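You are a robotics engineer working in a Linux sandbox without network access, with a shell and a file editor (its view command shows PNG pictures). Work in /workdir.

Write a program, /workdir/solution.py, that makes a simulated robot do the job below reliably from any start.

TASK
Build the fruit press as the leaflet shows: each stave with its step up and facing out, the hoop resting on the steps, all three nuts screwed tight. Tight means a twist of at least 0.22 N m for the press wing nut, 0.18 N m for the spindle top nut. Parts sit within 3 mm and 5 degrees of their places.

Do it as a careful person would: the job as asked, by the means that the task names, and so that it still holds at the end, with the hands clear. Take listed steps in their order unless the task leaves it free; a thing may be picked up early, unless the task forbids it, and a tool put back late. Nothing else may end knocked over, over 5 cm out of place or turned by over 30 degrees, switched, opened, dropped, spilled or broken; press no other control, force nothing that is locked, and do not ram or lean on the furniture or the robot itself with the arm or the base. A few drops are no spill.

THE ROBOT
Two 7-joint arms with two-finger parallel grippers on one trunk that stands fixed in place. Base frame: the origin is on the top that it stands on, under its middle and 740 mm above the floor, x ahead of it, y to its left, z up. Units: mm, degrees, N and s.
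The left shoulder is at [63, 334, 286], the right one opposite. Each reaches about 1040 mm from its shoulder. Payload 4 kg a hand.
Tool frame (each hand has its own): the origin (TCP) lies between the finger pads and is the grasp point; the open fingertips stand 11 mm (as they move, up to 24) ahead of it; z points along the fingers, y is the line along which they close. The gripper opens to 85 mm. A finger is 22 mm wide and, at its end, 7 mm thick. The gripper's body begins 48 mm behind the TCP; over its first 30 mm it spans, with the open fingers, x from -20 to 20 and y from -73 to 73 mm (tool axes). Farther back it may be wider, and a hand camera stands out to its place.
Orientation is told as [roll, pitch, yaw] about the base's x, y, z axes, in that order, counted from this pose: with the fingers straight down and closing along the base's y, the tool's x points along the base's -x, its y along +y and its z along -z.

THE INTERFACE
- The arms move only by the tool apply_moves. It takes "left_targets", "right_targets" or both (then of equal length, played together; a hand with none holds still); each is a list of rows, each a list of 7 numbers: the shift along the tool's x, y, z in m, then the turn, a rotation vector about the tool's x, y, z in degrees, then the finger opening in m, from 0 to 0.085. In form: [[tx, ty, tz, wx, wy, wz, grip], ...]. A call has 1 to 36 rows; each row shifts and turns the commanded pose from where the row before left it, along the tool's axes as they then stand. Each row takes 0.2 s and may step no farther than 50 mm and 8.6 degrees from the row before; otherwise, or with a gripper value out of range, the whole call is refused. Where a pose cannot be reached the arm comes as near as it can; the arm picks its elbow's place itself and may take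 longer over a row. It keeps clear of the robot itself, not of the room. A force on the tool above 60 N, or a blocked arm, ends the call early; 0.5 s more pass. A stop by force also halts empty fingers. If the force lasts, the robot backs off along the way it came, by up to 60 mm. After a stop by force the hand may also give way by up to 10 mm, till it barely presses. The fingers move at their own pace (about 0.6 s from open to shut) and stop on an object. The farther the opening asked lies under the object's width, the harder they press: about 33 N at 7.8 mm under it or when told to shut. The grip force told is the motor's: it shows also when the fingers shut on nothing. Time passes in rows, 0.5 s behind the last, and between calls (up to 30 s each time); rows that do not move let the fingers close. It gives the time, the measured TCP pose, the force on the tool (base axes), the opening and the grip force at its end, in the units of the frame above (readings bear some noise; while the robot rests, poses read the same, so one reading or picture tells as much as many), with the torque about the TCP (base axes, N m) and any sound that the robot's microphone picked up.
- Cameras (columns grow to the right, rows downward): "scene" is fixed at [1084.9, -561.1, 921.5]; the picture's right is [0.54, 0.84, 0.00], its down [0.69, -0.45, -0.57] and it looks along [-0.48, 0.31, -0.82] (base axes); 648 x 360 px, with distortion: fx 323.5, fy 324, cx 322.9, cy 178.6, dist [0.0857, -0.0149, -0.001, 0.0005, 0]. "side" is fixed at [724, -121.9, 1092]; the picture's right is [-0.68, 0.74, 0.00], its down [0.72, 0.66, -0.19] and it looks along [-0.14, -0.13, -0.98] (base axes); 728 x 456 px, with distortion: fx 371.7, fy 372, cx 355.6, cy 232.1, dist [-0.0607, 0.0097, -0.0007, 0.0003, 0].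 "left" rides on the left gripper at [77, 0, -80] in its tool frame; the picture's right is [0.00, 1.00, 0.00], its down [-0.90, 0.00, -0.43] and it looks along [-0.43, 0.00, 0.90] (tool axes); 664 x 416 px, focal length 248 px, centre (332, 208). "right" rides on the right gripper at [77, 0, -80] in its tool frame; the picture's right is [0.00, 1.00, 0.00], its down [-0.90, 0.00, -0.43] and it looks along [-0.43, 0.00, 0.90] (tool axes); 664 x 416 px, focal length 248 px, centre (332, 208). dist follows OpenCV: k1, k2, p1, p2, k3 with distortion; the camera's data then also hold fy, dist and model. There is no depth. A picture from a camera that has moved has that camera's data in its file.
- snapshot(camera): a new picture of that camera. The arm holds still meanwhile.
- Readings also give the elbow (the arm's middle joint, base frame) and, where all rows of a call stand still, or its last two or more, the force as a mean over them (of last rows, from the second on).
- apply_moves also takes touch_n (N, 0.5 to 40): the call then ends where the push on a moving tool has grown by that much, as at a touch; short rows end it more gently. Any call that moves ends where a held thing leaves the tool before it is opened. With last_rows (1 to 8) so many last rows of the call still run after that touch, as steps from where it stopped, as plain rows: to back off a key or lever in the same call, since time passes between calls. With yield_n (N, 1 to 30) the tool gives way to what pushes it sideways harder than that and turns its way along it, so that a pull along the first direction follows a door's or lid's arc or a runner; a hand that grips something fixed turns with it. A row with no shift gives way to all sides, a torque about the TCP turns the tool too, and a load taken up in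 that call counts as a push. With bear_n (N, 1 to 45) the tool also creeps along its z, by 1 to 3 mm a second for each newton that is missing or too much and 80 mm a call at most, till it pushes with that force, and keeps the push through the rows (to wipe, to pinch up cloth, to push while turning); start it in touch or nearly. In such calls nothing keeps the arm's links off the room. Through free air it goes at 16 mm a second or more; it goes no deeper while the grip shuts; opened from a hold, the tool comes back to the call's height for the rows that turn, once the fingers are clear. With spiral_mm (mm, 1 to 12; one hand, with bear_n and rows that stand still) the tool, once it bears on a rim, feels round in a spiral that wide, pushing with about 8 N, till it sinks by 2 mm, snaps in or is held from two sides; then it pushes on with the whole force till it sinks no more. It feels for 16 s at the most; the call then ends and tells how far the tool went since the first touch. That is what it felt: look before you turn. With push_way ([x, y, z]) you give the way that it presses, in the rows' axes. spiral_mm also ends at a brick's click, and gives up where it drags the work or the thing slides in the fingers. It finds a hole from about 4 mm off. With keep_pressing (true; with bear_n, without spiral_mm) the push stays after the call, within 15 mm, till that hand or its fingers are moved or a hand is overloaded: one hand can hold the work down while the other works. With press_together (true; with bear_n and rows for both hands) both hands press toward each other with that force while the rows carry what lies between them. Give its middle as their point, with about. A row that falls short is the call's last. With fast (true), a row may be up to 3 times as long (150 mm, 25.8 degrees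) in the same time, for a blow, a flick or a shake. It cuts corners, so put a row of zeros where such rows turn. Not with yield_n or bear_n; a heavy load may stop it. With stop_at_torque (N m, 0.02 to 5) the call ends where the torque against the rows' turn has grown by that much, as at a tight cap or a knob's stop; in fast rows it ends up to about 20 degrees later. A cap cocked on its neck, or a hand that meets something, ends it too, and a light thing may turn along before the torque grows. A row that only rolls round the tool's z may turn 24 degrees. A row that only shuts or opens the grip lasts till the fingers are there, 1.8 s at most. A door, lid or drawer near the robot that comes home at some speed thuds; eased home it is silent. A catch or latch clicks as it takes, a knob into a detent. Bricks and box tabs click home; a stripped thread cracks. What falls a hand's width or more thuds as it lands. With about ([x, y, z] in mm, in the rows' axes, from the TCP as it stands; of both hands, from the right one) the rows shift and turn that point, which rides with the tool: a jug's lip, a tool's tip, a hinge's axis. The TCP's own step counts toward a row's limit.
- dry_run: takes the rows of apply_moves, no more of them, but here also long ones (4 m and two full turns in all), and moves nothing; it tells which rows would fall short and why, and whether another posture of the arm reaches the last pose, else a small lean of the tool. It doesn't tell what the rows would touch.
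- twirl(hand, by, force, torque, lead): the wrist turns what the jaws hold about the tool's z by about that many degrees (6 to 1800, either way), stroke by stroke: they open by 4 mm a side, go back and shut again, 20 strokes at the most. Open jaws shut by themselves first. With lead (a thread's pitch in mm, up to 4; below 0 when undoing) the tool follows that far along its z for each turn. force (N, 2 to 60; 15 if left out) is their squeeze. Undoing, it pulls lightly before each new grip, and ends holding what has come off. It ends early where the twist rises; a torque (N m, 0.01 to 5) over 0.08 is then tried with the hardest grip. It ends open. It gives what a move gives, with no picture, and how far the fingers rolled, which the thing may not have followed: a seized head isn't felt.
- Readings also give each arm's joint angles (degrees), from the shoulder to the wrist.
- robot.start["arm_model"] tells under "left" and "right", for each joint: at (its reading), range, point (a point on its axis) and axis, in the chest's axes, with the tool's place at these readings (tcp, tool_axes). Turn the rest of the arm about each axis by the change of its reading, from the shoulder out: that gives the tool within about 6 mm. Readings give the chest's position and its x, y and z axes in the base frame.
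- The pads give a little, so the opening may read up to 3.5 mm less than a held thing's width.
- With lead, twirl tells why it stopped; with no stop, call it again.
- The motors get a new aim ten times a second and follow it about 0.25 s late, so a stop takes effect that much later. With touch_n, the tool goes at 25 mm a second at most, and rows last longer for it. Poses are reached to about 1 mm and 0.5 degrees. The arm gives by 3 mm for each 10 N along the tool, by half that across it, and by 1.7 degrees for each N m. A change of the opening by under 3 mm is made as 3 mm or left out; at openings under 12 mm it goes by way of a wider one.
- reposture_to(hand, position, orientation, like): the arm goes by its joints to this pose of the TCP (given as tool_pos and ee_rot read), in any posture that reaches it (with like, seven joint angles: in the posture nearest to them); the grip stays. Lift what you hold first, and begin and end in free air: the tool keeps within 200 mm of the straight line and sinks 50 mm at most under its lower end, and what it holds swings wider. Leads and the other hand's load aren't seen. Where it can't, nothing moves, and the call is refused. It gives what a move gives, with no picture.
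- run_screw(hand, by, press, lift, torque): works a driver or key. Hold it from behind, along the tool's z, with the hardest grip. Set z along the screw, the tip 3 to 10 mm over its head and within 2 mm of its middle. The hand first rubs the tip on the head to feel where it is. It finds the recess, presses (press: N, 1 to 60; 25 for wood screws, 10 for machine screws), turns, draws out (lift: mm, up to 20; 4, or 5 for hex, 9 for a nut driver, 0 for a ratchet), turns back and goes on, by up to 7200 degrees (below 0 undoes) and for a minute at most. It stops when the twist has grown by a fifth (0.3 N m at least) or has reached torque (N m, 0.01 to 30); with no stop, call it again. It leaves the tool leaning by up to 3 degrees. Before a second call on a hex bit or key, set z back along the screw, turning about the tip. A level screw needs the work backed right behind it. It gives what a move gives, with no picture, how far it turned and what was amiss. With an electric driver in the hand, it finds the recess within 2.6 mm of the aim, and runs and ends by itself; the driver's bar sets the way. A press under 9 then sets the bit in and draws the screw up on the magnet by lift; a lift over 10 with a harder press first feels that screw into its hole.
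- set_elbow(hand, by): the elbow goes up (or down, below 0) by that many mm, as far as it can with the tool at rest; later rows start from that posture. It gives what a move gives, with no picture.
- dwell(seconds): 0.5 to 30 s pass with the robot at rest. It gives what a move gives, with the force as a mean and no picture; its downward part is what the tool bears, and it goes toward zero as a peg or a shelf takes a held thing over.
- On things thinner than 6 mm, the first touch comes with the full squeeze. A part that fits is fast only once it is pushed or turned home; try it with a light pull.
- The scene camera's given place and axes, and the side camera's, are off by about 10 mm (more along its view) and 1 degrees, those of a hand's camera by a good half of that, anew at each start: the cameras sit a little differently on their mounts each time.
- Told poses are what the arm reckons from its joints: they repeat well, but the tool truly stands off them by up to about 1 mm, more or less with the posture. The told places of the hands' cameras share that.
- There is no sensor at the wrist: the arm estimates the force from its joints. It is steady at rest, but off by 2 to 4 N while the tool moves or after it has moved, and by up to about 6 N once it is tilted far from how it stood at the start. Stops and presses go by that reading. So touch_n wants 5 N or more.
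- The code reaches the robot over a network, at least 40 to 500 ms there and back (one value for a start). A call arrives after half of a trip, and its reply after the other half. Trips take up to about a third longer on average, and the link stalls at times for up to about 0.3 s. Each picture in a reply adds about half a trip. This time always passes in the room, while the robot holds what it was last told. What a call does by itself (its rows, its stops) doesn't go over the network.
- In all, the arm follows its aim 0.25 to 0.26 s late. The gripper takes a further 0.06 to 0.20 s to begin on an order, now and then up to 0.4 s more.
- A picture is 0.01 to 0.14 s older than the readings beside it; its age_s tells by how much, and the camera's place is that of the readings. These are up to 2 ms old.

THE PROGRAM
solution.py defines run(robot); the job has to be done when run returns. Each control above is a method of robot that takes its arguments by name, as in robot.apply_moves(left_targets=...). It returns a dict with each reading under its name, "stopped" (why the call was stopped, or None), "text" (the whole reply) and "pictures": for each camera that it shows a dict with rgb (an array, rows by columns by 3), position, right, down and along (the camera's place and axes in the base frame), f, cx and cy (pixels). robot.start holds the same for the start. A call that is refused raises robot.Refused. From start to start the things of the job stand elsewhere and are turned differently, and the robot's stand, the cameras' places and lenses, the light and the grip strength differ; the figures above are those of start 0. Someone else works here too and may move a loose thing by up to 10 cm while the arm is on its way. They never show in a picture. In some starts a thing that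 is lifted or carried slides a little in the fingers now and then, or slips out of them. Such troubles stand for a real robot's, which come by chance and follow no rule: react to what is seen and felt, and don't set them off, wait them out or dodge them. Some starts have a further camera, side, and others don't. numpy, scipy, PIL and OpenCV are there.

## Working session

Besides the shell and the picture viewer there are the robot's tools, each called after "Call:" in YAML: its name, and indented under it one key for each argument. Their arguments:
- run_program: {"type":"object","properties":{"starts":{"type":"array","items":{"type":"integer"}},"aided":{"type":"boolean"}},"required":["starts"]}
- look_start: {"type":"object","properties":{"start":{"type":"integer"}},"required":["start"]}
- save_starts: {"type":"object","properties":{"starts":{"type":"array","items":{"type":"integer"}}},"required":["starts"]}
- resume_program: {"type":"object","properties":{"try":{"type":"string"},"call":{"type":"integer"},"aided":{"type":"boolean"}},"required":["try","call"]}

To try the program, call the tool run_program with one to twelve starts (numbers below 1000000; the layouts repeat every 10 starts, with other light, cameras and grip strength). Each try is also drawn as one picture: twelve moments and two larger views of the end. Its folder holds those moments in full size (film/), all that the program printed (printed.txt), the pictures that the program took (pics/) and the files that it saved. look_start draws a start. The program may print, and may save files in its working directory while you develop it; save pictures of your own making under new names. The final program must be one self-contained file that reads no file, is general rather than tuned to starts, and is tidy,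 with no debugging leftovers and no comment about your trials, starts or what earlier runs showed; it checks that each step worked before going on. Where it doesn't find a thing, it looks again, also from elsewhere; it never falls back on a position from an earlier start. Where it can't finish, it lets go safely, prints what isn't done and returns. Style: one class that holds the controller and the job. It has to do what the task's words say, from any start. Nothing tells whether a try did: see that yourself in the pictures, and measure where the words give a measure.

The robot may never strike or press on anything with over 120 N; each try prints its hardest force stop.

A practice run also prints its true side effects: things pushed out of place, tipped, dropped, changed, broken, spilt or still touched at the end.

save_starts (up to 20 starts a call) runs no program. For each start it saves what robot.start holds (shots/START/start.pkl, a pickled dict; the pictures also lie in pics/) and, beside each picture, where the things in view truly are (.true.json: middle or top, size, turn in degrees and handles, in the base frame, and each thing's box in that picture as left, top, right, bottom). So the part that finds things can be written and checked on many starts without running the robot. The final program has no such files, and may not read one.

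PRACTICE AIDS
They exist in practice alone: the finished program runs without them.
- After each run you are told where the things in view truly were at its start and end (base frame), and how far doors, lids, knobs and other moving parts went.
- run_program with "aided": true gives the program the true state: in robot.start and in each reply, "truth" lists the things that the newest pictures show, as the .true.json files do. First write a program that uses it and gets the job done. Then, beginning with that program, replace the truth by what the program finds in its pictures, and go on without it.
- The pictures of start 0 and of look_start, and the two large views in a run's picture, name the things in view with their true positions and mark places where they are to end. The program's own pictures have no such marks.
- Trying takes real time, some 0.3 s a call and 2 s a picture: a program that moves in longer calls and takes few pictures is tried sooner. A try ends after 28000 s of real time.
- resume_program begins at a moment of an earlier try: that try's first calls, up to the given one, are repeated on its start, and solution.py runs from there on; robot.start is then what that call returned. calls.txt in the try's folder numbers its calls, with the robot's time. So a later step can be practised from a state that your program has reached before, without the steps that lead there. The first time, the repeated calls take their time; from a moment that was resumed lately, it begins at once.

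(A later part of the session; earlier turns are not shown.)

```bash
cd /workdir; sed -n 300,560p src/e_control.py
```

```text
        try:
            for pose in overview_poses(self.arm, slew)[:count]:
                try:
                    self.travel(pose, None if self.held else WIDE)
                    views.append(self.look())
                except RuntimeError as setback:
                    print(f"Leaving out a picture: {setback}.")
        finally:
            self.floor = 0.0
        if not views:
            raise RuntimeError("got no picture of the table")
        return views

    def find_fixtures(self, views):
        """Find the base, the rack, the mat and the leaflet, unless they still are where they were."""
        lost = [thing for thing in self.fixtures if thing.pose is None
                or fit(self.loaded(thing), thing.pose, views, (2, 2, 0, 0, 0, 1), (3, 2, 1.5)).share < FOUND]
        last_poses = [thing.pose for thing in lost]
        for thing in lost:
            self.set_pose(thing, None)
        for thing, last_pose in zip(lost, last_poses):
            area = circle(650, x=500) if self.base.pose is None else self.outline([self.base], 450)
            known = [t for t in self.known(thing) if t is not self.held]
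            fits = [match(thing, self.loaded(thing), point, thing.rests, views, self.others(thing))
                    for point in sightings(thing, views, area, thing.middle[2:], known)[:3]]
            self.set_pose(thing, likeliest(fits).pose if fits and likeliest(fits).share > SEEN else last_pose)

    def find_parts(self, views):
        """Get leads to all the parts that lie loose."""
        loose = [part for part in self.parts if not part.carrier and part is not self.held]
        for part in loose:
            part.pose, part.sure = None, False
        area = self.outline([self.base, self.rack, self.mat], 170)
        for part in loose:
            fits = []
            for point in sightings(part, views, area, part.middle[2] + np.array([2, 14]), self.known(part))[:12]:
                fits.append(match(part, part.shape, point, part.rests, views, self.others(part)))
                if fits[-1].share > CLEAR:
                    break
            fits.sort(key=lambda result: -result.share)
            part.leads = [settled(part, result.pose) for result in fits[:3]]
            part.pose = part.leads[0] if fits and fits[0].share > FOUND else None

    def calibrate(self, views):
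        """Settle how each hand's camera sits and what the table looks like to it, and find the fixtures."""
        def remount(hand, mount):
            self.mounts[hand] = mount
            for view in views[hand]:
                view.pose, view.table = view.told @ mount, self.tables[hand]

        for hand in HANDS:
            self.tables[hand] = table_shade(views[hand])
            remount(hand, middle_pose([self.mounts[hand], *map(find_mount, views[hand])]))
        self.find_fixtures(views["right"] + views["left"])
        landmarks = [thing for thing in (self.base, self.rack) if thing.pose is not None]
        for hand in HANDS * 2 if landmarks else ():
            for thing in landmarks:
                self.refit(thing, views["right"] + views["left"], (3, 3, 0, 0, 0, 1), (3, 2, 1.5))
            scene = join(*[moved(self.loaded(thing), thing.pose) for thing in landmarks])
            remount(hand, trim_mount(self.mounts[hand], views[hand], scene))

    def first_survey(self):
        """Raise both hands, look over the table with each, and find all the things."""
        for self.hand in HANDS:
            self.travel(self.raised(self.aim, 400))
        views = {"left": self.overview(2, 0)}
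        self.change_to("right")
        views["right"] = self.overview(6, 0)
        self.calibrate(views)
        views = views["right"] + views["left"]
        for slew in (15, -15, None):
            missing = [thing.name for thing in self.fixtures if thing.pose is None]
            if not missing:
                return self.find_parts(views)
            if slew:
                views = self.overview(6, slew)
                self.find_fixtures(views)
        raise RuntimeError(f"cannot find the {' and the '.join(missing)}")

    def survey(self, slew=0.0, closer=False):
        """Look over the table again."""
        views = self.overview(6, slew)
        self.find_fixtures(views)
        if closer:
            for thing in (self.rack, self.base, self.mat):
                views += self.two_views(thing, middle_of(thing), 300)
        self.find_parts(views)

    def examine(self, part, lead, again=True):
        """Look closely for the part at or near the lead. Tells whether it is there."""
        def best_match(point, *fits):
            for turns in (part.rests, part.tumbles):
                fits += (match(part, part.shape, point, turns, views, self.others(part)),)
                if likeliest(fits).share > CLEAR and part.girth > 20:
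                    break
            return likeliest(fits)

        part.carrier, part.pose, point = None, lead, middle_of(part, lead)
        views = self.two_views(part, point, min(115 + 2 * np.ptp(corners(part.shape), axis=0).max() / 2, 260))
        best = best_match(point, fit(part.shape, lead, views, (3, 3, 2, 5, 5, 5), others=self.others(part)))
        if best.share < CLEAR:
            heights = part.middle[2] + np.array([4, 16, 30])
            points = sightings(part, views, circle(130, 24, *point[:2]), heights, self.known(part))
            best = likeliest([best, *map(best_match, points[:2])])
        if again and best.share > SEEN and distance(middle_of(part, best.pose), point) > 25:
            return self.examine(part, settled(part, best.pose), False)
        part.sure = best.share > FOUND
        part.pose = settled(part, best.pose) if part.sure else None
        return part.sure

    def locate(self, part):
        """Follow the leads to the part, and get new ones while it is not found."""
        for slew, closer in ((0, False), (15, True), (None, False)):
            while part.leads:
                if self.examine(part, part.leads.pop(0)):
                    part.leads = []
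                    return
            if slew is not None:
                self.survey(slew, closer)
                part.leads = [part.pose] if part.carrier else part.leads
        raise RuntimeError("it is nowhere to be seen")

    # ------------------------------------------------------------ choosing grips

    def rate_grips(self, hand, part, poses, grips, lift):
        """How well each grip suits the part at each pose, when the hand comes and goes straight up and down."""
        arm = self.arms[hand]
        tools = (poses[:, None] @ np.array([grip.pose for grip in grips])).reshape(-1, 4, 4)
        which_pose, which_grip = np.divmod(np.arange(len(tools)), len(grips))
        tilts = np.degrees(np.arccos(np.clip(-tools[:, 2, 2], -1, 1)))
        live = np.nonzero(tilts < 73)[0]
        for height in (0, lift):
            span = np.linalg.norm(stretch(arm, lifted(tools[live], height)), axis=1)
            live = live[(span > NEAREST) & (span < FARTHEST)]
        scores = np.full(len(tools), -np.inf)
        for some in np.array_split(live, len(live) // 3000 + 1) if len(live) else ():
            postures = [elbow_up(arm, tools[some])]
            for height in np.linspace(0, lift, int(lift / 50) + 2)[1:]:
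                postures.append(follow(arm, postures[-1], lifted(tools[some], height)))
            free = np.min([leeway(arm, q) for q in postures], axis=0)
            clear = (free > 7) & (self.arm_gaps(hand, postures[0]) > 20)
            scores[some[clear]] = np.minimum(free[clear], 30) * 0.08
        scores -= np.array([grip.cost for grip in grips])[which_grip] + tilts * 0.025
        for dead_end in self.dead_ends[hand]:
            scores -= 4 * (np.linalg.norm((tools - dead_end) * (60, 60, 60, 1), axis=(1, 2)) < 45)
        room = np.full(len(tools), 5.0)
        for width, opening in {(grip.width, grip.opening) for grip in grips}:
            alike = np.array([(grip.width, grip.opening) == (width, opening) for grip in grips])[which_grip]
            alike = np.nonzero(alike & (scores > -np.inf))[0]
            shut, closing, wide = (hand_balls(gap) for gap in (width, width + 4, opening))
            rising = [(height, wide, 0.5) for height in np.linspace(0, lift, int(lift / 14) + 2)]
            for some in np.array_split(alike, len(alike) // 1500 + 1):
                for height, balls, from_part in [(0, shut, None), (0, closing, -0.3), *rising]:
                    some = some[room[some] > 1.5]
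                    raised = lifted(tools[some], height)
                    if balls is not closing:
                        room[some] = np.minimum(room[some], self.gaps(place_balls(raised, balls), [part], 5))
                    if from_part is not None and height < 60:
                        local = place_balls(inverse(poses)[which_pose[some]] @ raised, balls)
                        room[some[gaps_to(part.shape, np.eye(4), local, 2) < from_part]] = 0
        return np.where(room > 1.5, scores + np.sqrt(np.maximum(room, 0)) * 2 - 4.5, -np.inf).reshape(len(poses), -1)

    def rate_places(self, hand, part, places, usable, lift=LIFT):
        """For each place and usable grip, the best score among the part's twins, and that twin's pose."""
        poses = np.array(places)[:, None] @ part.twins
        scores = np.full((*poses.shape[:2], len(part.grips)), -np.inf)
        grips = [grip for grip, use in zip(part.grips, usable) if use]
        for some in np.array_split(np.arange(len(poses)), min(scores.size // 50000 + 1, len(poses))) if grips else ():
            rated = self.rate_grips(hand, part, poses[some].reshape(-1, 4, 4), grips, lift)
            scores[np.ix_(some, range(len(part.twins)), usable)] = rated.reshape(len(some), len(part.twins), -1)
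        scores -= 0 if hand == self.hand else 2.5
        return Record(scores=scores.max(axis=1), poses=poses[np.arange(len(poses))[:, None], scores.argmax(axis=1)])

    def spots(self, part):
        """Bare places amid the things on the table, where a part can be set down and gripped anew."""
        outline = np.vstack([(0, 0), self.outline([self.rack, self.mat, self.leaflet], 0)])
        points = grid(450, 20) + self.base.pose[:3, 3]
        points = points[outside(outline, points) < -15]
        balls = np.array([[(x, y, z, 0) for z in (4, 60, 120)] for x, y, _ in points])
        room = np.min([gaps_to(s, T, balls, 130) for s, T in self.others(part)], axis=0)
        spans = np.array([np.linalg.norm(points[:, :2] - arm.points[1, :2], axis=1) for arm in self.arms.values()])
        unease = np.maximum(np.abs(spans - 480) - 60, 0)
        merit = np.where(room > part.radius + 12, room, -np.inf) - np.linalg.norm(points - part.pose[:3, 3], axis=1) / 50
        return points[list({int((merit - 0.4 * u).argmax()) for u in (*unease, unease.max(axis=0))})]

    def stops(self, part):
        """The poses in which the part can be laid by, and what each of them costs."""
        cradles = [self.rack.pose @ T for T in part.cradles]
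        cradles = [T for T in cradles if self.gaps(np.array([[(*T[:2, 3], 45, 20)]]), [part, self.rack])[0] > 15]
        places = np.array(cradles + [shift(*spot) @ stand for spot in self.spots(part) for stand in part.stands])
        costs = [angle_between(T[:3, 2], Z) / 8 + (10 if i >= len(cradles) else 0) for i, T in enumerate(places)]
        return places, np.array(costs)

    def plan(self, part):
        """The best move toward the part's seat: straight there, or to a stop on the way for a new grip."""
        def best_move(places, worths, final):
            scores = np.array([picks[hand].scores + places[hand].scores + worths for hand in HANDS])
            h, where, g = np.unravel_index(scores.argmax(), scores.shape)
            return Record(score=scores.max(), hand=HANDS[h], grip=part.grips[g], final=final,
                          source=picks[HANDS[h]].poses[0, g], target=places[HANDS[h]].poses[where, g])

        def usable(rated, worths):
            """For each hand, the best three grips of each kind."""
            scores = {hand: (rated[hand].scores + worths).max(axis=0) for hand in HANDS}
            return {hand: np.array([score > -np.inf and (scores[hand][kinds == kind] > score).sum() < 3
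                                    for score, kind in zip(scores[hand], kinds)]) for hand in HANDS}

        def rate(places, usable, lift=LIFT):
            return {hand: self.rate_places(hand, part, places, usable[hand], lift) for hand in HANDS}

        ways = np.array([(grip.width, *grip.pose[:3, 2], *grip.pose[:3, 0]) for grip in part.grips]).round(2)
        kinds = np.unique(ways, axis=0, return_inverse=True)[1].ravel()
        finals = dict.fromkeys(HANDS, np.array([grip.final for grip in part.grips]))
        anyhow = dict.fromkeys(HANDS, np.ones(len(part.grips), bool))
        picks = rate([part.pose], anyhow)
        goals = rate(self.base.pose @ part.seat @ spun(30 if part.torque else 180, 180), finals, part.lift)
        move, worths = best_move(goals, 0, True), 0
        places, costs = self.stops(part) if move.score < -7 else ((), ())
        if len(places):
            stops = rate(places, usable(picks, 0))
            for _ in range(3):
                onward = rate(places, usable(goals, worths))
                worths = np.max([(onward[hand].scores + (goals[hand].scores + worths).max(axis=0)).max(axis=1)
                                 for hand in HANDS], axis=0)[:, None] - costs[:, None]
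                move = max(move, best_move(stops, worths, False), key=lambda move: move.score)
                best = np.argsort(-worths[:, 0])[:8]
                if move.score > -np.inf:
                    break
                goals, worths = rate(places[best], anyhow), worths[best]
        if move.score == -np.inf:
            part.sure, part.leads = False, [part.pose]
            raise RuntimeError("no grip brings it to its place")
        return move

    def deal_staves(self):
        """Give each slot the stave that a hand can best bring to it. Returns them in the order of the slots."""
        def scores(stave, lift):
            finals = np.array([grip.final for grip in stave.grips])
            return [self.rate_places(hand, stave, [stave.pose], finals, lift).scores[0] for hand in HANDS]

        picks, sets, seats = [scores(stave, LIFT) for stave in self.staves], [], self.ring.seat @ SLOTS
        for stave, seat in zip(self.staves, seats):
            stave.pose = self.base.pose @ seat
            sets.append(scores(stave, stave.lift))
        self.set_pose(self.rack, self.rack.pose)
        best = (np.array(sets)[:, None] + np.array(picks)).max(axis=(2, 3))
        staves = [self.staves[i] for i in linear_sum_assignment(np.exp(-np.maximum(best, -30) / 2))[1]]
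        for stave, seat in zip(staves, seats):
            stave.seat = seat
        return staves

    # ------------------------------------------------------------ taking, carrying and setting down

    def grasp(self, at, grip):
        """Go down to this tool pose with open fingers and shut them. Tells whether they hold something."""
        arrived = self.slide(lifted(at, LIFT), at, touch_n=10) or distance(self.aim[:3, 3], at[:3, 3]) < 3
        if arrived and self.squeeze(grip.width):
            return True
        self.set_fingers(grip.opening)
        self.rise(45)
        return False
```

```bash
cd /workdir; sed -n 560,810p src/e_control.py; cat src/z_run.py harness.py
```

```text
        return False

    def fetch(self, part, move):
        """See that the part lies where it should, take it and lift it."""
        grip, at = move.grip, move.source @ move.grip.pose
        self.change_to(move.hand)
        self.set_pose(part, move.source)
        self.travel(within_reach(self.arm, lifted(at, 55)[None], NEAREST, FARTHEST)[0], grip.opening, then=[at])
        view, part.sure = self.look(), False
        if part.carrier and not self.refit(part.carrier, [view], (3, 3, 0, 0, 0, 1)):
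            raise RuntimeError("the rack is not where it was seen")
        spin = 0 if is_round(part) and abs(part.pose[2, 2]) > 0.9 else 3
        if not self.refit(part, [view], (3, 3, 0.2, 1, 1, spin), axes=shift(*middle_of(part))):
            raise RuntimeError("it is not where it was seen")
        at, part.leads = part.pose @ grip.pose, [part.pose]
        if not self.grasp(at, grip):
            grip.cost += 2
            raise RuntimeError("the fingers did not get hold of it")
        off = inverse(self.tool()) @ at
        part.in_hand = shift(off[0, 3], 0, off[2, 3]) @ turn(Y, rotation_vector(off)[1]) @ inverse(grip.pose)
        self.held, part.carrier, part.grip, part.source = part, None, grip, part.pose
        if not self.slide(lifted(at, LIFT)):
            raise RuntimeError("it did not come up with the hand")
        self.check_hold(self.look())

    def check_hold(self, view):
        """See how the part lies in the fingers, in which it may have slid."""
        part, tool = self.held, self.tool()
        if not self.gripping(part.grip.width):
            raise RuntimeError("it slipped out of the fingers")
        spread, others = (1, 0.5, 0.4, 1, 2, 1), self.others(part)
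        best = fit(part.shape, part.pose, [view], spread, (5, 3, 2, 1.5), others, tool)
        tilted = [tool @ turn(Y, angle) @ part.in_hand for angle in range(-24, 25, 4)]
        slid = search(part.shape, tilted, grid(14, 1.5)[:, [0, 2, 1]] @ tool[:3, :3].T, [view], 2, spread, others, 3, tool)
        if slid.share > best.share + 0.08:
            best = slid
        if best.share > SEEN:
            part.pose, part.in_hand = best.pose, inverse(tool) @ best.pose

    def carry_to(self, pose):
        """The tool pose that brings the held part to this pose."""
        return pose @ inverse(self.held.in_hand)

    def let_go(self, pose, height):
        """Open the fingers and rise, leaving the part at about this pose."""
        part, self.held = self.held, None
        part.pose, part.leads = pose, [pose]
        self.set_fingers(part.grip.opening)
        self.rise(height)

    def set_down(self, target):
        berth = inverse(self.rack.pose) @ target
        self.travel(self.carry_to(lifted(target, LIFT)), then=[self.carry_to(target)])
        view = self.look()
        self.check_hold(view)
        self.refit(self.rack, [view], (1, 1, 0, 0, 0, 0.3))
        target = self.rack.pose @ berth
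        self.slide(self.carry_to(lifted(target, 15)), self.carry_to(lifted(target, -3)), touch_n=6)
        self.let_go(target, 40)

    def recover(self):
        """After a setback, put back what the fingers still hold, or else note where it fell."""
        part = self.held
        if part and self.gripping(part.grip.width):
            self.rise(LIFT)
            self.set_down(part.source)
        elif part:
            self.let_go(grounded(part.shape, part.pose, MAT_TOP), LIFT)

    # ------------------------------------------------------------ fitting the parts

    def align(self, part):
        """In one picture, see the held part and the press round its seat. Tells whether the press is there."""
        view = self.look()
        self.check_hold(view)
        if not self.refit(self.base, [view], (3, 3, 0, 0, 0, 1), (8, 5, 3, 2, 1.5)):
            return False
        spot = lifted(part.seat, part.first_touch)
        near = cropped(self.loaded(self.base), spot[:3, 3], part.radius + 45)
        result = fit(near, self.base.pose, [view], (1, 1, 0, 0, 0, 0.3), (3, 2, 1.5), self.others(self.base),
                     self.base.pose @ spot)
        if result.share > SEEN:
            self.set_pose(self.base, result.pose)
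        return True

    def lower(self, goal):
        """Lower the held part to the goal, feeling round for the way in wherever it lands too high."""
        part = self.held
        tries = [np.zeros(3)] + [1.3 * r * heading(a + 45 * r) for r in (1, 2) for a in range(0, 360, 90 // r)]
        centre, height, tried = np.zeros(3), part.first_touch, 0
        self.slide(self.carry_to(lifted(goal, height + 3)), speed=60)
        while tried < len(tries) and self.gripping(part.grip.width):
            swivel = about(goal[:3, 3], turn(Z, (0, 1, -1)[tried % 3] * (2.5 if part.name == "bar" else 0)))
            below = shift(*centre + tries[tried]) @ swivel @ goal
            self.slide(self.carry_to(lifted(below, height + 2.5)), self.carry_to(lifted(below, -2)), touch_n=12)
            reached = part.pose[2, 3] - goal[2, 3]
            if reached < 4:
                return True
            if reached < height - 1.5:
                centre, tried = (part.pose - goal)[:3, 3] * (1, 1, 0), 0
            else:
                tried += 1
            height = min(height, reached)
            self.slide(lifted(self.aim, 2.5))
        return False

    def land(self, goal):
        """Set the held nut on its stud, rubbing it round on the tip till it drops on."""
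        nut = self.held
        self.slide(self.carry_to(lifted(goal, nut.first_touch + 3)), speed=60)
        for radius in (1.2, 2.0, 2.8, None):
            self.slide(self.carry_to(goal), touch_n=6, speed=20)
            height = nut.pose[2, 3] - goal[2, 3]
            if height < nut.first_touch - 3.5 or not radius:
                return 2.5 < height < nut.first_touch - 3.5
            pressed = lifted(self.aim, -1.5)
            rubs = [shift(*radius * min(1, 0.4 + a / 600) * heading(a)) @ pressed for a in range(0, 720, 40)]
            self.play([pressed, *rubs, pressed])

    def first_of_stroke(self, tools):
        """Which of these tool poses leaves the wrist the most room for half a turn."""
        return np.abs(elbow_up(self.arm, np.array(tools) @ turn(Z, 90))[:, 6]).argmin()

    def fit_in(self, part, target):
        """Carry the held part over the press and lower it into its seat, or a nut onto its stud."""
        if part.torque:
            targets = target @ spun(10)
            target = targets[self.first_of_stroke(self.carry_to(targets))]
        berth = inverse(self.base.pose) @ target
        for _ in range(3):
            at = self.carry_to(self.base.pose @ berth)
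            self.travel(lifted(at, part.lift), then=[at, *stroke(at)] if part.torque else [at])
            if not self.align(part):
                self.survey()
                continue
            self.slide(self.carry_to(lifted(self.base.pose @ berth, part.first_touch + 18)),
                       self.carry_to(lifted(self.base.pose @ berth, part.first_touch + 8)), speed=80)
            self.align(part)
            goal = self.base.pose @ berth
            if self.gaps(place_balls(self.carry_to(goal)[None], hand_balls(part.grip.width)))[0] < -1:
                break
            if self.land(goal) if part.torque else self.lower(goal):
                return goal
            if not self.slide(lifted(self.aim, goal[2, 3] + part.lift - part.pose[2, 3]), speed=60):
                break
        raise RuntimeError("it does not go into its place")

    def screw(self, nut):
        """Run the nut that the fingers hold down its stud by half turns, and tighten it."""
        grip, seat, self.held = turning_grip(nut), self.base.pose @ nut.seat, None
        height = nut.pose[2, 3] - seat[2, 3]
        start = frame(seat[:3, 3] + grip.pose[:3, 3], -Z, self.aim[:3, 0])
        for _ in range(int(2 * height / THREAD_PITCH) + 4):
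            way = [about(seat[:3, 3], turn(Z, -a)) @ self.aim for a in np.linspace(0, 180, 23)[1:]]
            if not self.play(way, stop_at_torque=0.3) or not self.gripping(grip.width):
                break
            height = max(height - THREAD_PITCH / 2, 0)
            back = [lifted(start, height) @ turn(Z, a) for a in np.linspace(180, 0, 9)]
            way = [self.aim, *blend(self.aim, back[0]), *back[1:], back[-1]]
            if not self.play(way, [grip.opening] * (len(way) - 1) + [grip.width - 11]) or not self.gripping(grip.width):
                break
        self.set_fingers(grip.opening)
        for by in (90, 360, 720):
            reply = self.call("twirl", hand=self.hand, by=by, force=30, lead=THREAD_PITCH, torque=nut.torque)
            self.aims[self.hand], self.openings[self.hand] = self.tool(), float(self.reading("finger_gap"))
            nut.tight = "rose to the torque asked for" in reply["text"]
            if nut.tight or reply["stopped"]:
                break
        nut.pose = frame(seat[:3, 3], Z, self.aim[:3, 1])
        nut.sure, nut.leads = False, [nut.pose]
        self.set_fingers(grip.opening)
        self.rise(45)

    def take_up_turning(self, nut):
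        """Grip a nut that sits on its stud."""
        grip, nut.sure, nut.leads = turning_grip(nut), False, [nut.pose]
        upright = frame((*(self.base.pose @ nut.seat)[:2, 3], nut.pose[2, 3]), Z, nut.pose[:3, 0])
        tools = upright @ nut.twins @ grip.pose
        at = tools[self.first_of_stroke(tools)]
        self.travel(lifted(at, LIFT), grip.opening, then=[at, *stroke(at)])
        if not self.grasp(at, grip):
            raise RuntimeError("the fingers did not get hold of it")

    def misplaced(self, part):
        """How far the part is from its seat: sideways, upward, and in degrees of tilt."""
        seat = self.base.pose @ part.seat
        off = middle_of(part) - middle_of(part, seat)
        return np.hypot(*off[:2]), off[2], min(angle_between(T[:3, 2], Z) for T in part.pose @ part.twins)

    def advance(self, part):
        """Take the part one move nearer to being in its place."""
        if not part.sure:
            self.locate(part)
        aside, above, tilt = self.misplaced(part)
        if max(aside, abs(above)) < 3 and tilt < 5 and part.tight:
            part.carrier = self.base
            self.set_pose(part, min(self.base.pose @ part.seat @ part.twins, key=lambda T: sum(apart(T, part.pose)))
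                          if not part.torque else frame((self.base.pose @ part.seat)[:3, 3], Z, part.pose[:3, 0]))
        elif part.torque and aside < 5 and abs(above) < part.first_touch:
            self.take_up_turning(part)
            self.screw(part)
        else:
            part.tight = not part.torque
            move = self.plan(part)
            self.fetch(part, move)
            if not move.final:
                return self.set_down(move.target)
            goal = self.fit_in(part, move.target)
            if part.torque:
                return self.screw(part)
            self.let_go(goal, 55)
            part.sure = self.refit(part, [self.look()], (1, 1, 1, 1, 1, 0))
            part.sure = part.sure and max(np.abs(self.misplaced(part))) < 3

    def install(self, part):
        for _ in range(12):
            try:
                self.advance(part)
            except RuntimeError as setback:
                print(f"Setback with the {part.name}: {setback}.")
                self.recover()
            if part.carrier is self.base:
                return
        raise RuntimeError(f"the {part.name} would not go in")

    # ------------------------------------------------------------ the job

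    def clear_away(self):
        """Set down whatever is still held, and take the hand out of the way."""
        if self.held:
            self.slide(grounded(self.held.shape, self.held.pose) @ inverse(self.held.in_hand), touch_n=6)
            self.let_go(self.held.pose, 55)
        self.travel(rest_pose(self.arm))

    def build(self):
        try:
            self.first_survey()
            self.install(self.ring)
            for part in [*self.deal_staves(), *self.upper_parts]:
                self.install(part)
        except RuntimeError as trouble:
            print(f"Giving up: {trouble}.")
        try:
            self.clear_away()
        except RuntimeError as trouble:
            print(f"The hand is not back at rest: {trouble}.")
        left = [part.name for part in self.parts if part.carrier is not self.base]
        print(f"Not in place: {', '.join(left)}." if left else "The press is built and its three nuts are tight.")


def run(robot):
    FruitPress(robot).build()


# ---------------------------------------------------------------- dev harness
import json, pickle, time, os, sys, builtins, warnings, traceback, resource
warnings.simplefilter("ignore")
np.set_printoptions(precision=1, suppress=True, linewidth=200)
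T0=time.time(); LOG=open('log.txt','w')
def print(*a,**k):
    k.pop('flush',None); builtins.print(*a,file=LOG,flush=True,**k)
    if os.getcwd().startswith('/tmp/fake') or str(a[0]).startswith(('Setback','Giving','Not in','The ','Leaving','Looking','CRASH')): builtins.print(*a,**k)
def show(T): return 'None' if T is None else f'{np.round(T[:3,3],1).tolist()} rpy {np.round(Rotation.from_matrix(T[:3,:3]).as_euler("xyz",degrees=True),1).tolist()}'
def delta(A,B): return f'{np.round((B-A)[:3,3],1).tolist()} {np.round(rotation_vector(B@inverse(A)),1).tolist()}'
fit0,match0,search0=fit,match,search
def fit(s,T,views,spread,*a,**k):
    r=fit0(s,T,views,spread,*a,**k); f=sys._getframe(1); who=f.f_code.co_name
    if who in('refit','align','check_hold','examine'):
        t=f.f_locals.get('thing') or f.f_locals.get('part')
        print(f'      {who} {t.name} {r.share:.2f} n{r.count} by {delta(T,r.pose)}')
        if who=='refit' and t.name=='stave' and sys._getframe(2).f_code.co_name=='fetch':
            print(f'        facing margin {r.share-fit0(s,r.pose@turn(Z,180),views,spread,*a,**k).share:.2f}')
    return r
def search(s,poses,*a,**k):
    r=search0(s,poses,*a,**k); f=sys._getframe(1)
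    if f.f_code.co_name=='check_hold':
        b=f.f_locals['best']; T=f.f_locals['tool']
        if r.share>b.share+.04: print(f'      slid? {r.share:.2f} in tool {delta(inverse(T)@f.f_locals["part"].pose,inverse(T)@r.pose)}')
    return r
def match(thing,s,point,turns,views,others):
    t=time.time(); r=match0(thing,s,point,turns,views,others)
    print(f'      match {thing.name} near {np.round(point).astype(int).tolist()} {len(turns)}t {r.share:.2f} n{r.count} {show(r.pose)} {time.time()-t:.1f}s'); return r
class Dev(FruitPress):
    n = 0; nv = 0
    def call(self, control, **k):
        self.n += 1
        try: r = super().call(control, **k)
        except RuntimeError as e: self.n -= 1; print('REFUSED',control,e); raise
        if control != 'snapshot':
            extra = [l for l in r['text'].split('\n') if l and not l.startswith(('left_', 'right_', 'clock', 'chest')) and 'joints allow' not in l and not l.startswith(('hardest','stops so'))]
            o = {a: (len(b) if 'targets' in a else b) for a, b in k.items() if a not in ('like','hand','position','orientation')}
            R = self.reading; f=sys._getframe(1); who=[]
            while f and len(who)<2:
                if f.f_code.co_name not in('play','slide','call','<genexpr>','swing_above_goal'): who.append(f.f_code.co_name)
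                f=f.f_back
            print(f"#{self.n} t{r.get('clock')} {self.hand[0]} {who[1]}.{who[0]}", *o.values(), 'at', R('tool_pos'), R('ee_rot'), 'F', R('wrist_force'), 'Tz', R('ft_torque')[2], 'gap', R('finger_gap'), R('finger_force'), 'J', R('joint angles').round().astype(int), *(['\n      >>', extra] if extra else []))
        else:
            c = k['camera']; P = r['pictures'][c]; name = f'v{self.nv:03d}'; self.nv += 1
            cv2.imwrite(name + '.png', P['rgb'][:, :, ::-1])
            d = {k: (v.tolist() if hasattr(v, 'tolist') else v) for k, v in P.items() if k != 'rgb'}
            d['state'] = {k: v for k, v in self.readings.items() if k.startswith(('left_', 'right_'))}
            d['truth'] = r.get('truth'); d['hand'] = c; d['mount'] = self.mounts[c].tolist(); d['table']=np.asarray(self.tables.get(c,np.zeros(3))).tolist()
            d['things'] = [(t.name, t.pose.tolist()) for t in self.things if t.pose is not None]
            json.dump(d, open(name + '.json', 'w'))
            print(f'#{self.n} snap {name}')
        return r
    def plan(self,part):
        t=time.time(); m=super().plan(part); g=m.grip
        print(f'PLAN {part.name} {m.hand} final {m.final} score {m.score:.1f} w{g.width} grip {show(g.pose@DOWN)} tilt {angle_between((m.source@g.pose)[:3,2],-Z):.0f}->{angle_between((m.target@g.pose)[:3,2],-Z):.0f} to {show(m.target)} {time.time()-t:.1f}s'); return m
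    def examine(self,part,lead,again=True):
        r=super().examine(part,lead,again); print('EXAMINED',part.name,r,show(part.pose)); return r
    def find_parts(self,views):
        super().find_parts(views); print('WORLD',*[f'\n   {t.name} {show(t.pose)}' for t in self.things[1:] if t.name!='stave'])
    def lower(self,goal):
        n=self.n; r=super().lower(goal); print('LOWERED',self.held.name,r,'calls',self.n-n,delta(goal,self.held.pose)); return r
    def land(self,goal):
        n=self.n; r=super().land(goal); print('LANDED',self.held.name,r,'calls',self.n-n,delta(goal,self.held.pose)); return r
    def misplaced(self,part):
        r=super().misplaced(part)
        if r[0]<10: print('   off seat',part.name,np.array(r))
        return r
    def install(self,part):
        self.save(part); super().install(part)
    def advance(self,part):
        self.save(part,False); super().advance(part)
    KEYS=('pose','berth','seat','leads','sure','tight')
    def save(self,part,loud=True):
        I=lambda t:None if t is None else [i for i,x in enumerate(self.things) if x is t][0]
        pickle.dump(dict(things=[({k:vars(t)[k] for k in self.KEYS if k in vars(t)},I(t.carrier)) for t in self.things],part=I(part),**{k:vars(self)[k] for k in ('aims','openings','hand','mounts','tables','n')}),open(f'at{self.n}.pkl','wb'))
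        if loud: print(f'==== {part.name}: call {self.n}, t{self.readings["clock"]}, real {time.time()-T0:.0f} s, cpu {time.process_time():.0f} s, {resource.getrusage(resource.RUSAGE_SELF).ru_maxrss>>10} MB')
    def restore(self,run,n):
        d=pickle.load(open(f'/workdir/runs/{run}/at{n}.pkl','rb'))
        for t,(v,c) in zip(self.things,d.pop('things')): vars(t).update(v); t.carrier=None if c is None else self.things[c]
        part=self.things[d.pop('part')]; vars(self).update(d); return part
def run(robot):
    d=Dev(robot)
    try: job(d)
    except Exception: print('CRASH',traceback.format_exc())
    print('==== end',d.readings['clock'],f'real {time.time()-T0:.0f} cpu {time.process_time():.0f}')
def job(d): d.build()
```

```bash
cd /workdir; grep -h "====" runs/020_start30/log.txt | head -30; cat t24.py | head -40; cat lg.sh; ls exp runs/020_start30 | grep -v "^v[0-9]\|^at[0-9]" | tr '\n' ' '
```

```text
==== ring: call 24, t56.2, real 112 s, cpu 36 s, 199 MB
==== stave: call 68, t165.6, real 220 s, cpu 57 s, 199 MB
==== stave: call 86, t199.7, real 255 s, cpu 61 s, 199 MB
==== stave: call 104, t229.8, real 289 s, cpu 64 s, 199 MB
==== stave: call 142, t291.8, real 365 s, cpu 67 s, 199 MB
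==== stave: call 158, t321.2, real 399 s, cpu 69 s, 199 MB
==== stave: call 173, t348.4, real 432 s, cpu 71 s, 199 MB
==== stave: call 190, t378.9, real 470 s, cpu 73 s, 199 MB
==== stave: call 255, t457.1, real 588 s, cpu 75 s, 199 MB
==== stave: call 335, t561.4, real 744 s, cpu 81 s, 199 MB
==== stave: call 350, t582.4, real 769 s, cpu 83 s, 199 MB
==== hoop: call 366, t615.7, real 805 s, cpu 85 s, 199 MB
==== plunger: call 387, t647.3, real 842 s, cpu 89 s, 199 MB
==== beam: call 428, t735.8, real 941 s, cpu 106 s, 199 MB
==== wing nut: call 444, t763.3, real 973 s, cpu 108 s, 199 MB
==== wing nut: call 534, t1083.5, real 1530 s, cpu 185 s, 285 MB
==== end 1565.3 real 2845 cpu 1145
from tool import *
import pickle
def mk(P):
    w,t,c,a,st,tt,zc,top,ins=[P[k] for k in 'w t c a st tt zc top ins'.split()]
    y=t/2-tt/2
    body=polytope(tier(rectangle(w-2*a,t-2*a),0),tier(rectangle(w,t),c),tier(rectangle(w,t),st),step=2)
    tongue=polytope(tier(rectangle(w,tt,y=y),st),tier(rectangle(w,tt,y=y),zc),tier(rectangle(w-2*ins,tt-2*ins,y=y),top),step=2)
    s=join(body,tongue); p=s.edges[:,0]
    return shape(s.edges[~((np.abs(p[:,2]-st)<.01)&(p[:,1]>t/2-tt+.1))],solids=s.solids)
P=dict(w=24,t=12,c=2.5,a=1.5,st=88,tt=6,zc=98,top=102,ins=2.2)
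D=[]
for st in (30,31,35,39):
    for e in episodes(20,st,'stave')[:11 if st!=39 else 3]:
        v=load(20,st,e.views[0]); H=inverse(v.tool)@held(v,'stave')
        for k,n in enumerate(e.views[:3]):
            v=load(20,st,n); v.H=H; v.id=(st,n,k); D.append(v)
def est(s,v,spread=(1,.5,.6,.7,2,.7)):
    ax=frame(v.tool[:3,3],-Z,v.tool[:3,0])
    rs=[fit(s,shift(z=-d)@v.tool@v.H,[v],spread,(4,3,2,1.5),(),ax) for d in (0,2,4,6,8)]
    return max(rs,key=lambda r:r.share)
if __name__=='__main__':
    s=mk(P); G=[]
    for v in D:
        r=est(s,v); v.T=r.pose; T0=v.tool@v.H
        ax=frame(v.tool[:3,3],-Z,v.tool[:3,0]); d=inverse(ax)@r.pose@inverse(T0)@ax
        print(v.id,f'{r.share:.2f}',d[:3,3],rotation_vector(d),end=' | ' if v.id[2]<2 else '\n')
    pickle.dump({v.id:v.T for v in D},open('/tmp/T.pkl','wb'))
#!/bin/bash
# lg.sh RUN START [sed range | word after ==== ] [width]
f=/workdir/runs/$(printf %03d $1)_start$2/log.txt; r="${3:-1,\$}"
if [[ "$r" =~ ^[a-z] ]]; then r="$(grep -n "==== $r" $f | head -1 | cut -d: -f1),\$"; fi
sed -n "${r}p" $f | sed -e 's/stopped in row \([0-9]*\).*got/touch row \1/' -e "s/{'[a-z]*_targets': //" -e 's/  */ /g' -e 's/\[ /[/g' -e 's/ \]/]/g' | cut -c1-${4:-200}
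exp: e1.py e10.py e11.py e2.py e3.py e4.py e5.py e6.py e7.py e8.py e9.py s1.py t.py  runs/020_start30: calls.txt film film.png log.txt pics printed.txt solution.py 
```

```bash
cd /workdir; grep -n "screw\|LANDED\|land\b" -A1 runs/020_start30/log.txt | cut -c1-330 | grep -v "^--" | head -60 | tail -42
```

```text
906:#501 t922.9 r land.land 1 at [ 474.9 -182.5  234.9] [  0.4  -0.2 -74.9] F [ 0.9 -1.8  0.1] Tz -0.1 gap 41.4 38.0 J [  5  23 -21  93   9  65  77]
907:#502 t924.7 r land.land 6 6 at [ 475.7 -182.4  222.7] [  0.5  -0.3 -74.9] F [ 0.5 -1.3  2.3] Tz -0.12 gap 41.4 37.9 J [  5  24 -21  94  10  63  77] 
908-      >> ["stopped in row 6 (right hand): the force on the tool changed by as much as was asked; the commanded pose now lies on the row's line, as far along as the tool got"]
909:LANDED wing nut True calls 2 [-0.0, -0.3, 7.5] [-0.0, -0.1, -0.0]
910:#503 t930.5 r advance.screw 22 0.3 at [ 475.8 -181.8  222.4] [  0.5  -0.6 105.2] F [ 2.7  0.  -2. ] Tz -0.07 gap 41.4 38.0 J [ 32  23  18  95  -9  64 -86]
911:#504 t935.0 r advance.screw 11 at [ 476.1 -182.7  221.9] [ -0.1  -0.1 -74.7] F [ 1.6 -2.4 -0.3] Tz -0.08 gap 41.4 38.5 J [-24  54 -89  93  54  87  38]
912:#505 t940.0 r advance.screw 22 0.3 at [ 475.5 -181.2  221.3] [ -0.1   0.  105.1] F [-0.2  1.5  0.9] Tz -0.08 gap 41.4 38.6 J [ -10   30  -45   94   22   66 -115]
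913:#506 t945.2 r advance.screw 11 at [ 476.4 -183.   221.9] [ -0.1   0.1 -74.5] F [ 0.  -2.7  2.3] Tz -0.11 gap 41.4 38.3 J [-24  57 -93  93  57  91  35]
914:#507 t950.2 r advance.screw 22 0.3 at [ 475.8 -181.2  221.1] [ -0.1   0.  105.2] F [-2.5  0.1 -0.5] Tz -0.06 gap 41.4 38.6 J [ -14   32  -52   94   26   68 -119]
915:#508 t955.1 r advance.screw 11 at [ 476.2 -182.3  221.2] [  0.1   0.3 -74.9] F [ 2.6 -1.3 -0.5] Tz -0.05 gap 41.4 38.3 J [-24  58 -95  93  58  92  34]
916:#509 t960.1 r advance.screw 22 0.3 at [ 475.9 -181.8  220.2] [  0.   -0.3 105.2] F [-1.7 -1.8  0.4] Tz -0.1 gap 41.4 38.1 J [ -15   32  -53   93   27   68 -119]
917:#510 t965.3 r advance.screw 11 at [ 476.2 -182.7  220. ] [ -0.2   0.  -74.6] F [ 0.8 -1.2  1.1] Tz -0.03 gap 42.2 39.0 J [-23  60 -96  93  59  94  33]
918:#511 t970.3 r advance.screw 22 0.3 at [ 475.9 -181.5  219.1] [ -0.2  -0.3 105.2] F [-2.9  0.  -0.4] Tz -0.04 gap 42.2 38.3 J [ -16   33  -56   94   29   68 -121]
919:#512 t975.3 r advance.screw 11 at [ 476.  -182.3  219.6] [ -0.1   0.  -74.5] F [ 0.8 -1.2  2.1] Tz -0.12 gap 42.2 38.5 J [-23  61 -97  93  60  95  32]
920:#513 t980.8 r advance.screw 22 0.3 at [ 475.7 -182.   219. ] [ -0.1  -0.4 105.1] F [ 0.7  0.2 -1. ] Tz -0.08 gap 42.2 39.0 J [ -17   34  -57   94   30   69 -122]
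921:#514 t986.2 r advance.screw 11 at [ 476.2 -182.4  219. ] [  0.    0.3 -74.4] F [ 3.5 -0.8  1.4] Tz -0.12 gap 42.2 38.6 J [-23  62 -98  93  61  96  32]
922:#515 t992.0 r advance.screw 22 0.3 at [ 475.8 -181.7  218.2] [  0.1  -0.3 105.2] F [-0.9  1.4  0.5] Tz -0.08 gap 42.2 38.1 J [ -18   35  -60   93   32   70 -123]
923:#516 t997.1 r advance.screw 11 at [ 476.3 -182.4  218.2] [ -0.3   0.  -74.7] F [-1.7 -2.4  0.2] Tz -0.1 gap 42.2 37.9 J [ -22   63 -100   93   62   97   30]
924:#517 t1002.6 r advance.screw 22 0.3 at [ 475.8 -181.6  217.4] [ -0.2  -0.1 105.3] F [-0.9  1.2 -0.8] Tz -0.07 gap 42.2 38.3 J [ -18   36  -62   94   34   70 -125]
925:#518 t1007.8 r advance.screw 11 at [ 476.2 -182.3  218.1] [ -0.2  -0.1 -74.3] F [ 1.6 -1.2  0.3] Tz -0.03 gap 42.2 38.6 J [ -22   64 -101   93   63   99   30]
926:#519 t1012.8 r advance.screw 22 0.3 at [ 475.8 -181.8  217.6] [ -0.2  -0.2 105.1] F [-1.3  2.1 -1.3] Tz -0.06 gap 42.2 38.3 J [ -19   37  -63   94   35   71 -126]
927:#520 t1017.8 r advance.screw 11 at [ 476.1 -182.5  217.4] [ -0.2  -0.1 -74.3] F [ 0.6 -1.1  0.8] Tz -0.11 gap 42.2 38.7 J [ -22   65 -102   93   64  100   29]
928:#521 t1022.8 r advance.screw 22 0.3 at [ 475.8 -181.9  216.5] [ -0.2  -0.1 105.3] F [-2.8 -0.5 -1.2] Tz 0.01 gap 42.2 38.6 J [ -20   38  -66   94   36   72 -128]
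929:#522 t1027.7 r advance.screw 11 at [ 476.1 -182.4  216.7] [ -0.1   0.4 -74.2] F [ 0.7 -0.4 -0.9] Tz -0.02 gap 42.2 38.4 J [ -22   66 -104   93   65  101   29]
930:#523 t1032.7 r advance.screw 22 0.3 at [ 476.  -181.9  215.8] [ -0.1  -0.1 105.5] F [-2.1 -1.4 -0.1] Tz 0.01 gap 42.2 37.8 J [ -19   37  -63   94   34   71 -126]
931:#524 t1037.9 r advance.screw 11 at [ 476.2 -182.2  215.4] [  0.   -0.3 -74.2] F [ 0.7 -0.6  0.4] Tz -0.14 gap 42.2 38.3 J [ -22   65 -101   94   64   99   30]
932:#525 t1043.1 r advance.screw 22 0.3 at [ 475.8 -181.8  215. ] [ -0.1  -0.3 106.8] F [ 2.  -0.3  0.4] Tz 0.0 gap 42.2 38.1 J [ -20   38  -65   94   36   72 -126] 
933-      >> ['stopped in row 22 (right hand): the torque grew by the amount asked; the commanded pose is now the measured one']
934:#526 t1044.3 r screw.set_fingers 1 at [ 475.8 -181.8  214.9] [  0.   -0.4 106.9] F [ 1.6 -1.8  0.5] Tz 0.08 gap 55.9 0.2 J [ -20   38  -65   94   36   72 -126]
935:#527 t1075.9 r advance.screw 90 30 1.25 0.35 at [ 476.  -182.6  215.2] [  0.4  -0.5 110. ] F [ 1.3 -1.5 -0.4] Tz -0.08 gap 61.0 0.1 J [ -14   32  -51   94   26   67 -113] 
936-      >> ['fingers rolled: 60.0', 'strokes: 4', 'stopped: the twist at the wrist rose to the torque asked for']
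937:#528 t1076.9 r screw.set_fingers 1 at [ 476.  -182.7  215.2] [  0.4  -0.5 110. ] F [ 1.4 -1.5 -0.4] Tz -0.07 gap 56.2 0.2 J [ -14   32  -51   94   26   67 -113]
938:#529 t1078.0 r screw.rise 2 at [ 475.4 -182.1  260.3] [  0.3  -0.5 110. ] F [ 1.3 -1.4 -1. ] Tz -0.2 gap 56.2 0.0 J [ -14   29  -52   89   23   74 -110]
939-#530 t1080.0 r peek.travel 4 at [ 452.4 -133.8  246.2] [  4.5  26.4 121.8] F [ 3.9 -3.  -1.3] Tz -0.2 gap 56.2 0.0 J [  17   34  -43   88   43   87 -128]
```

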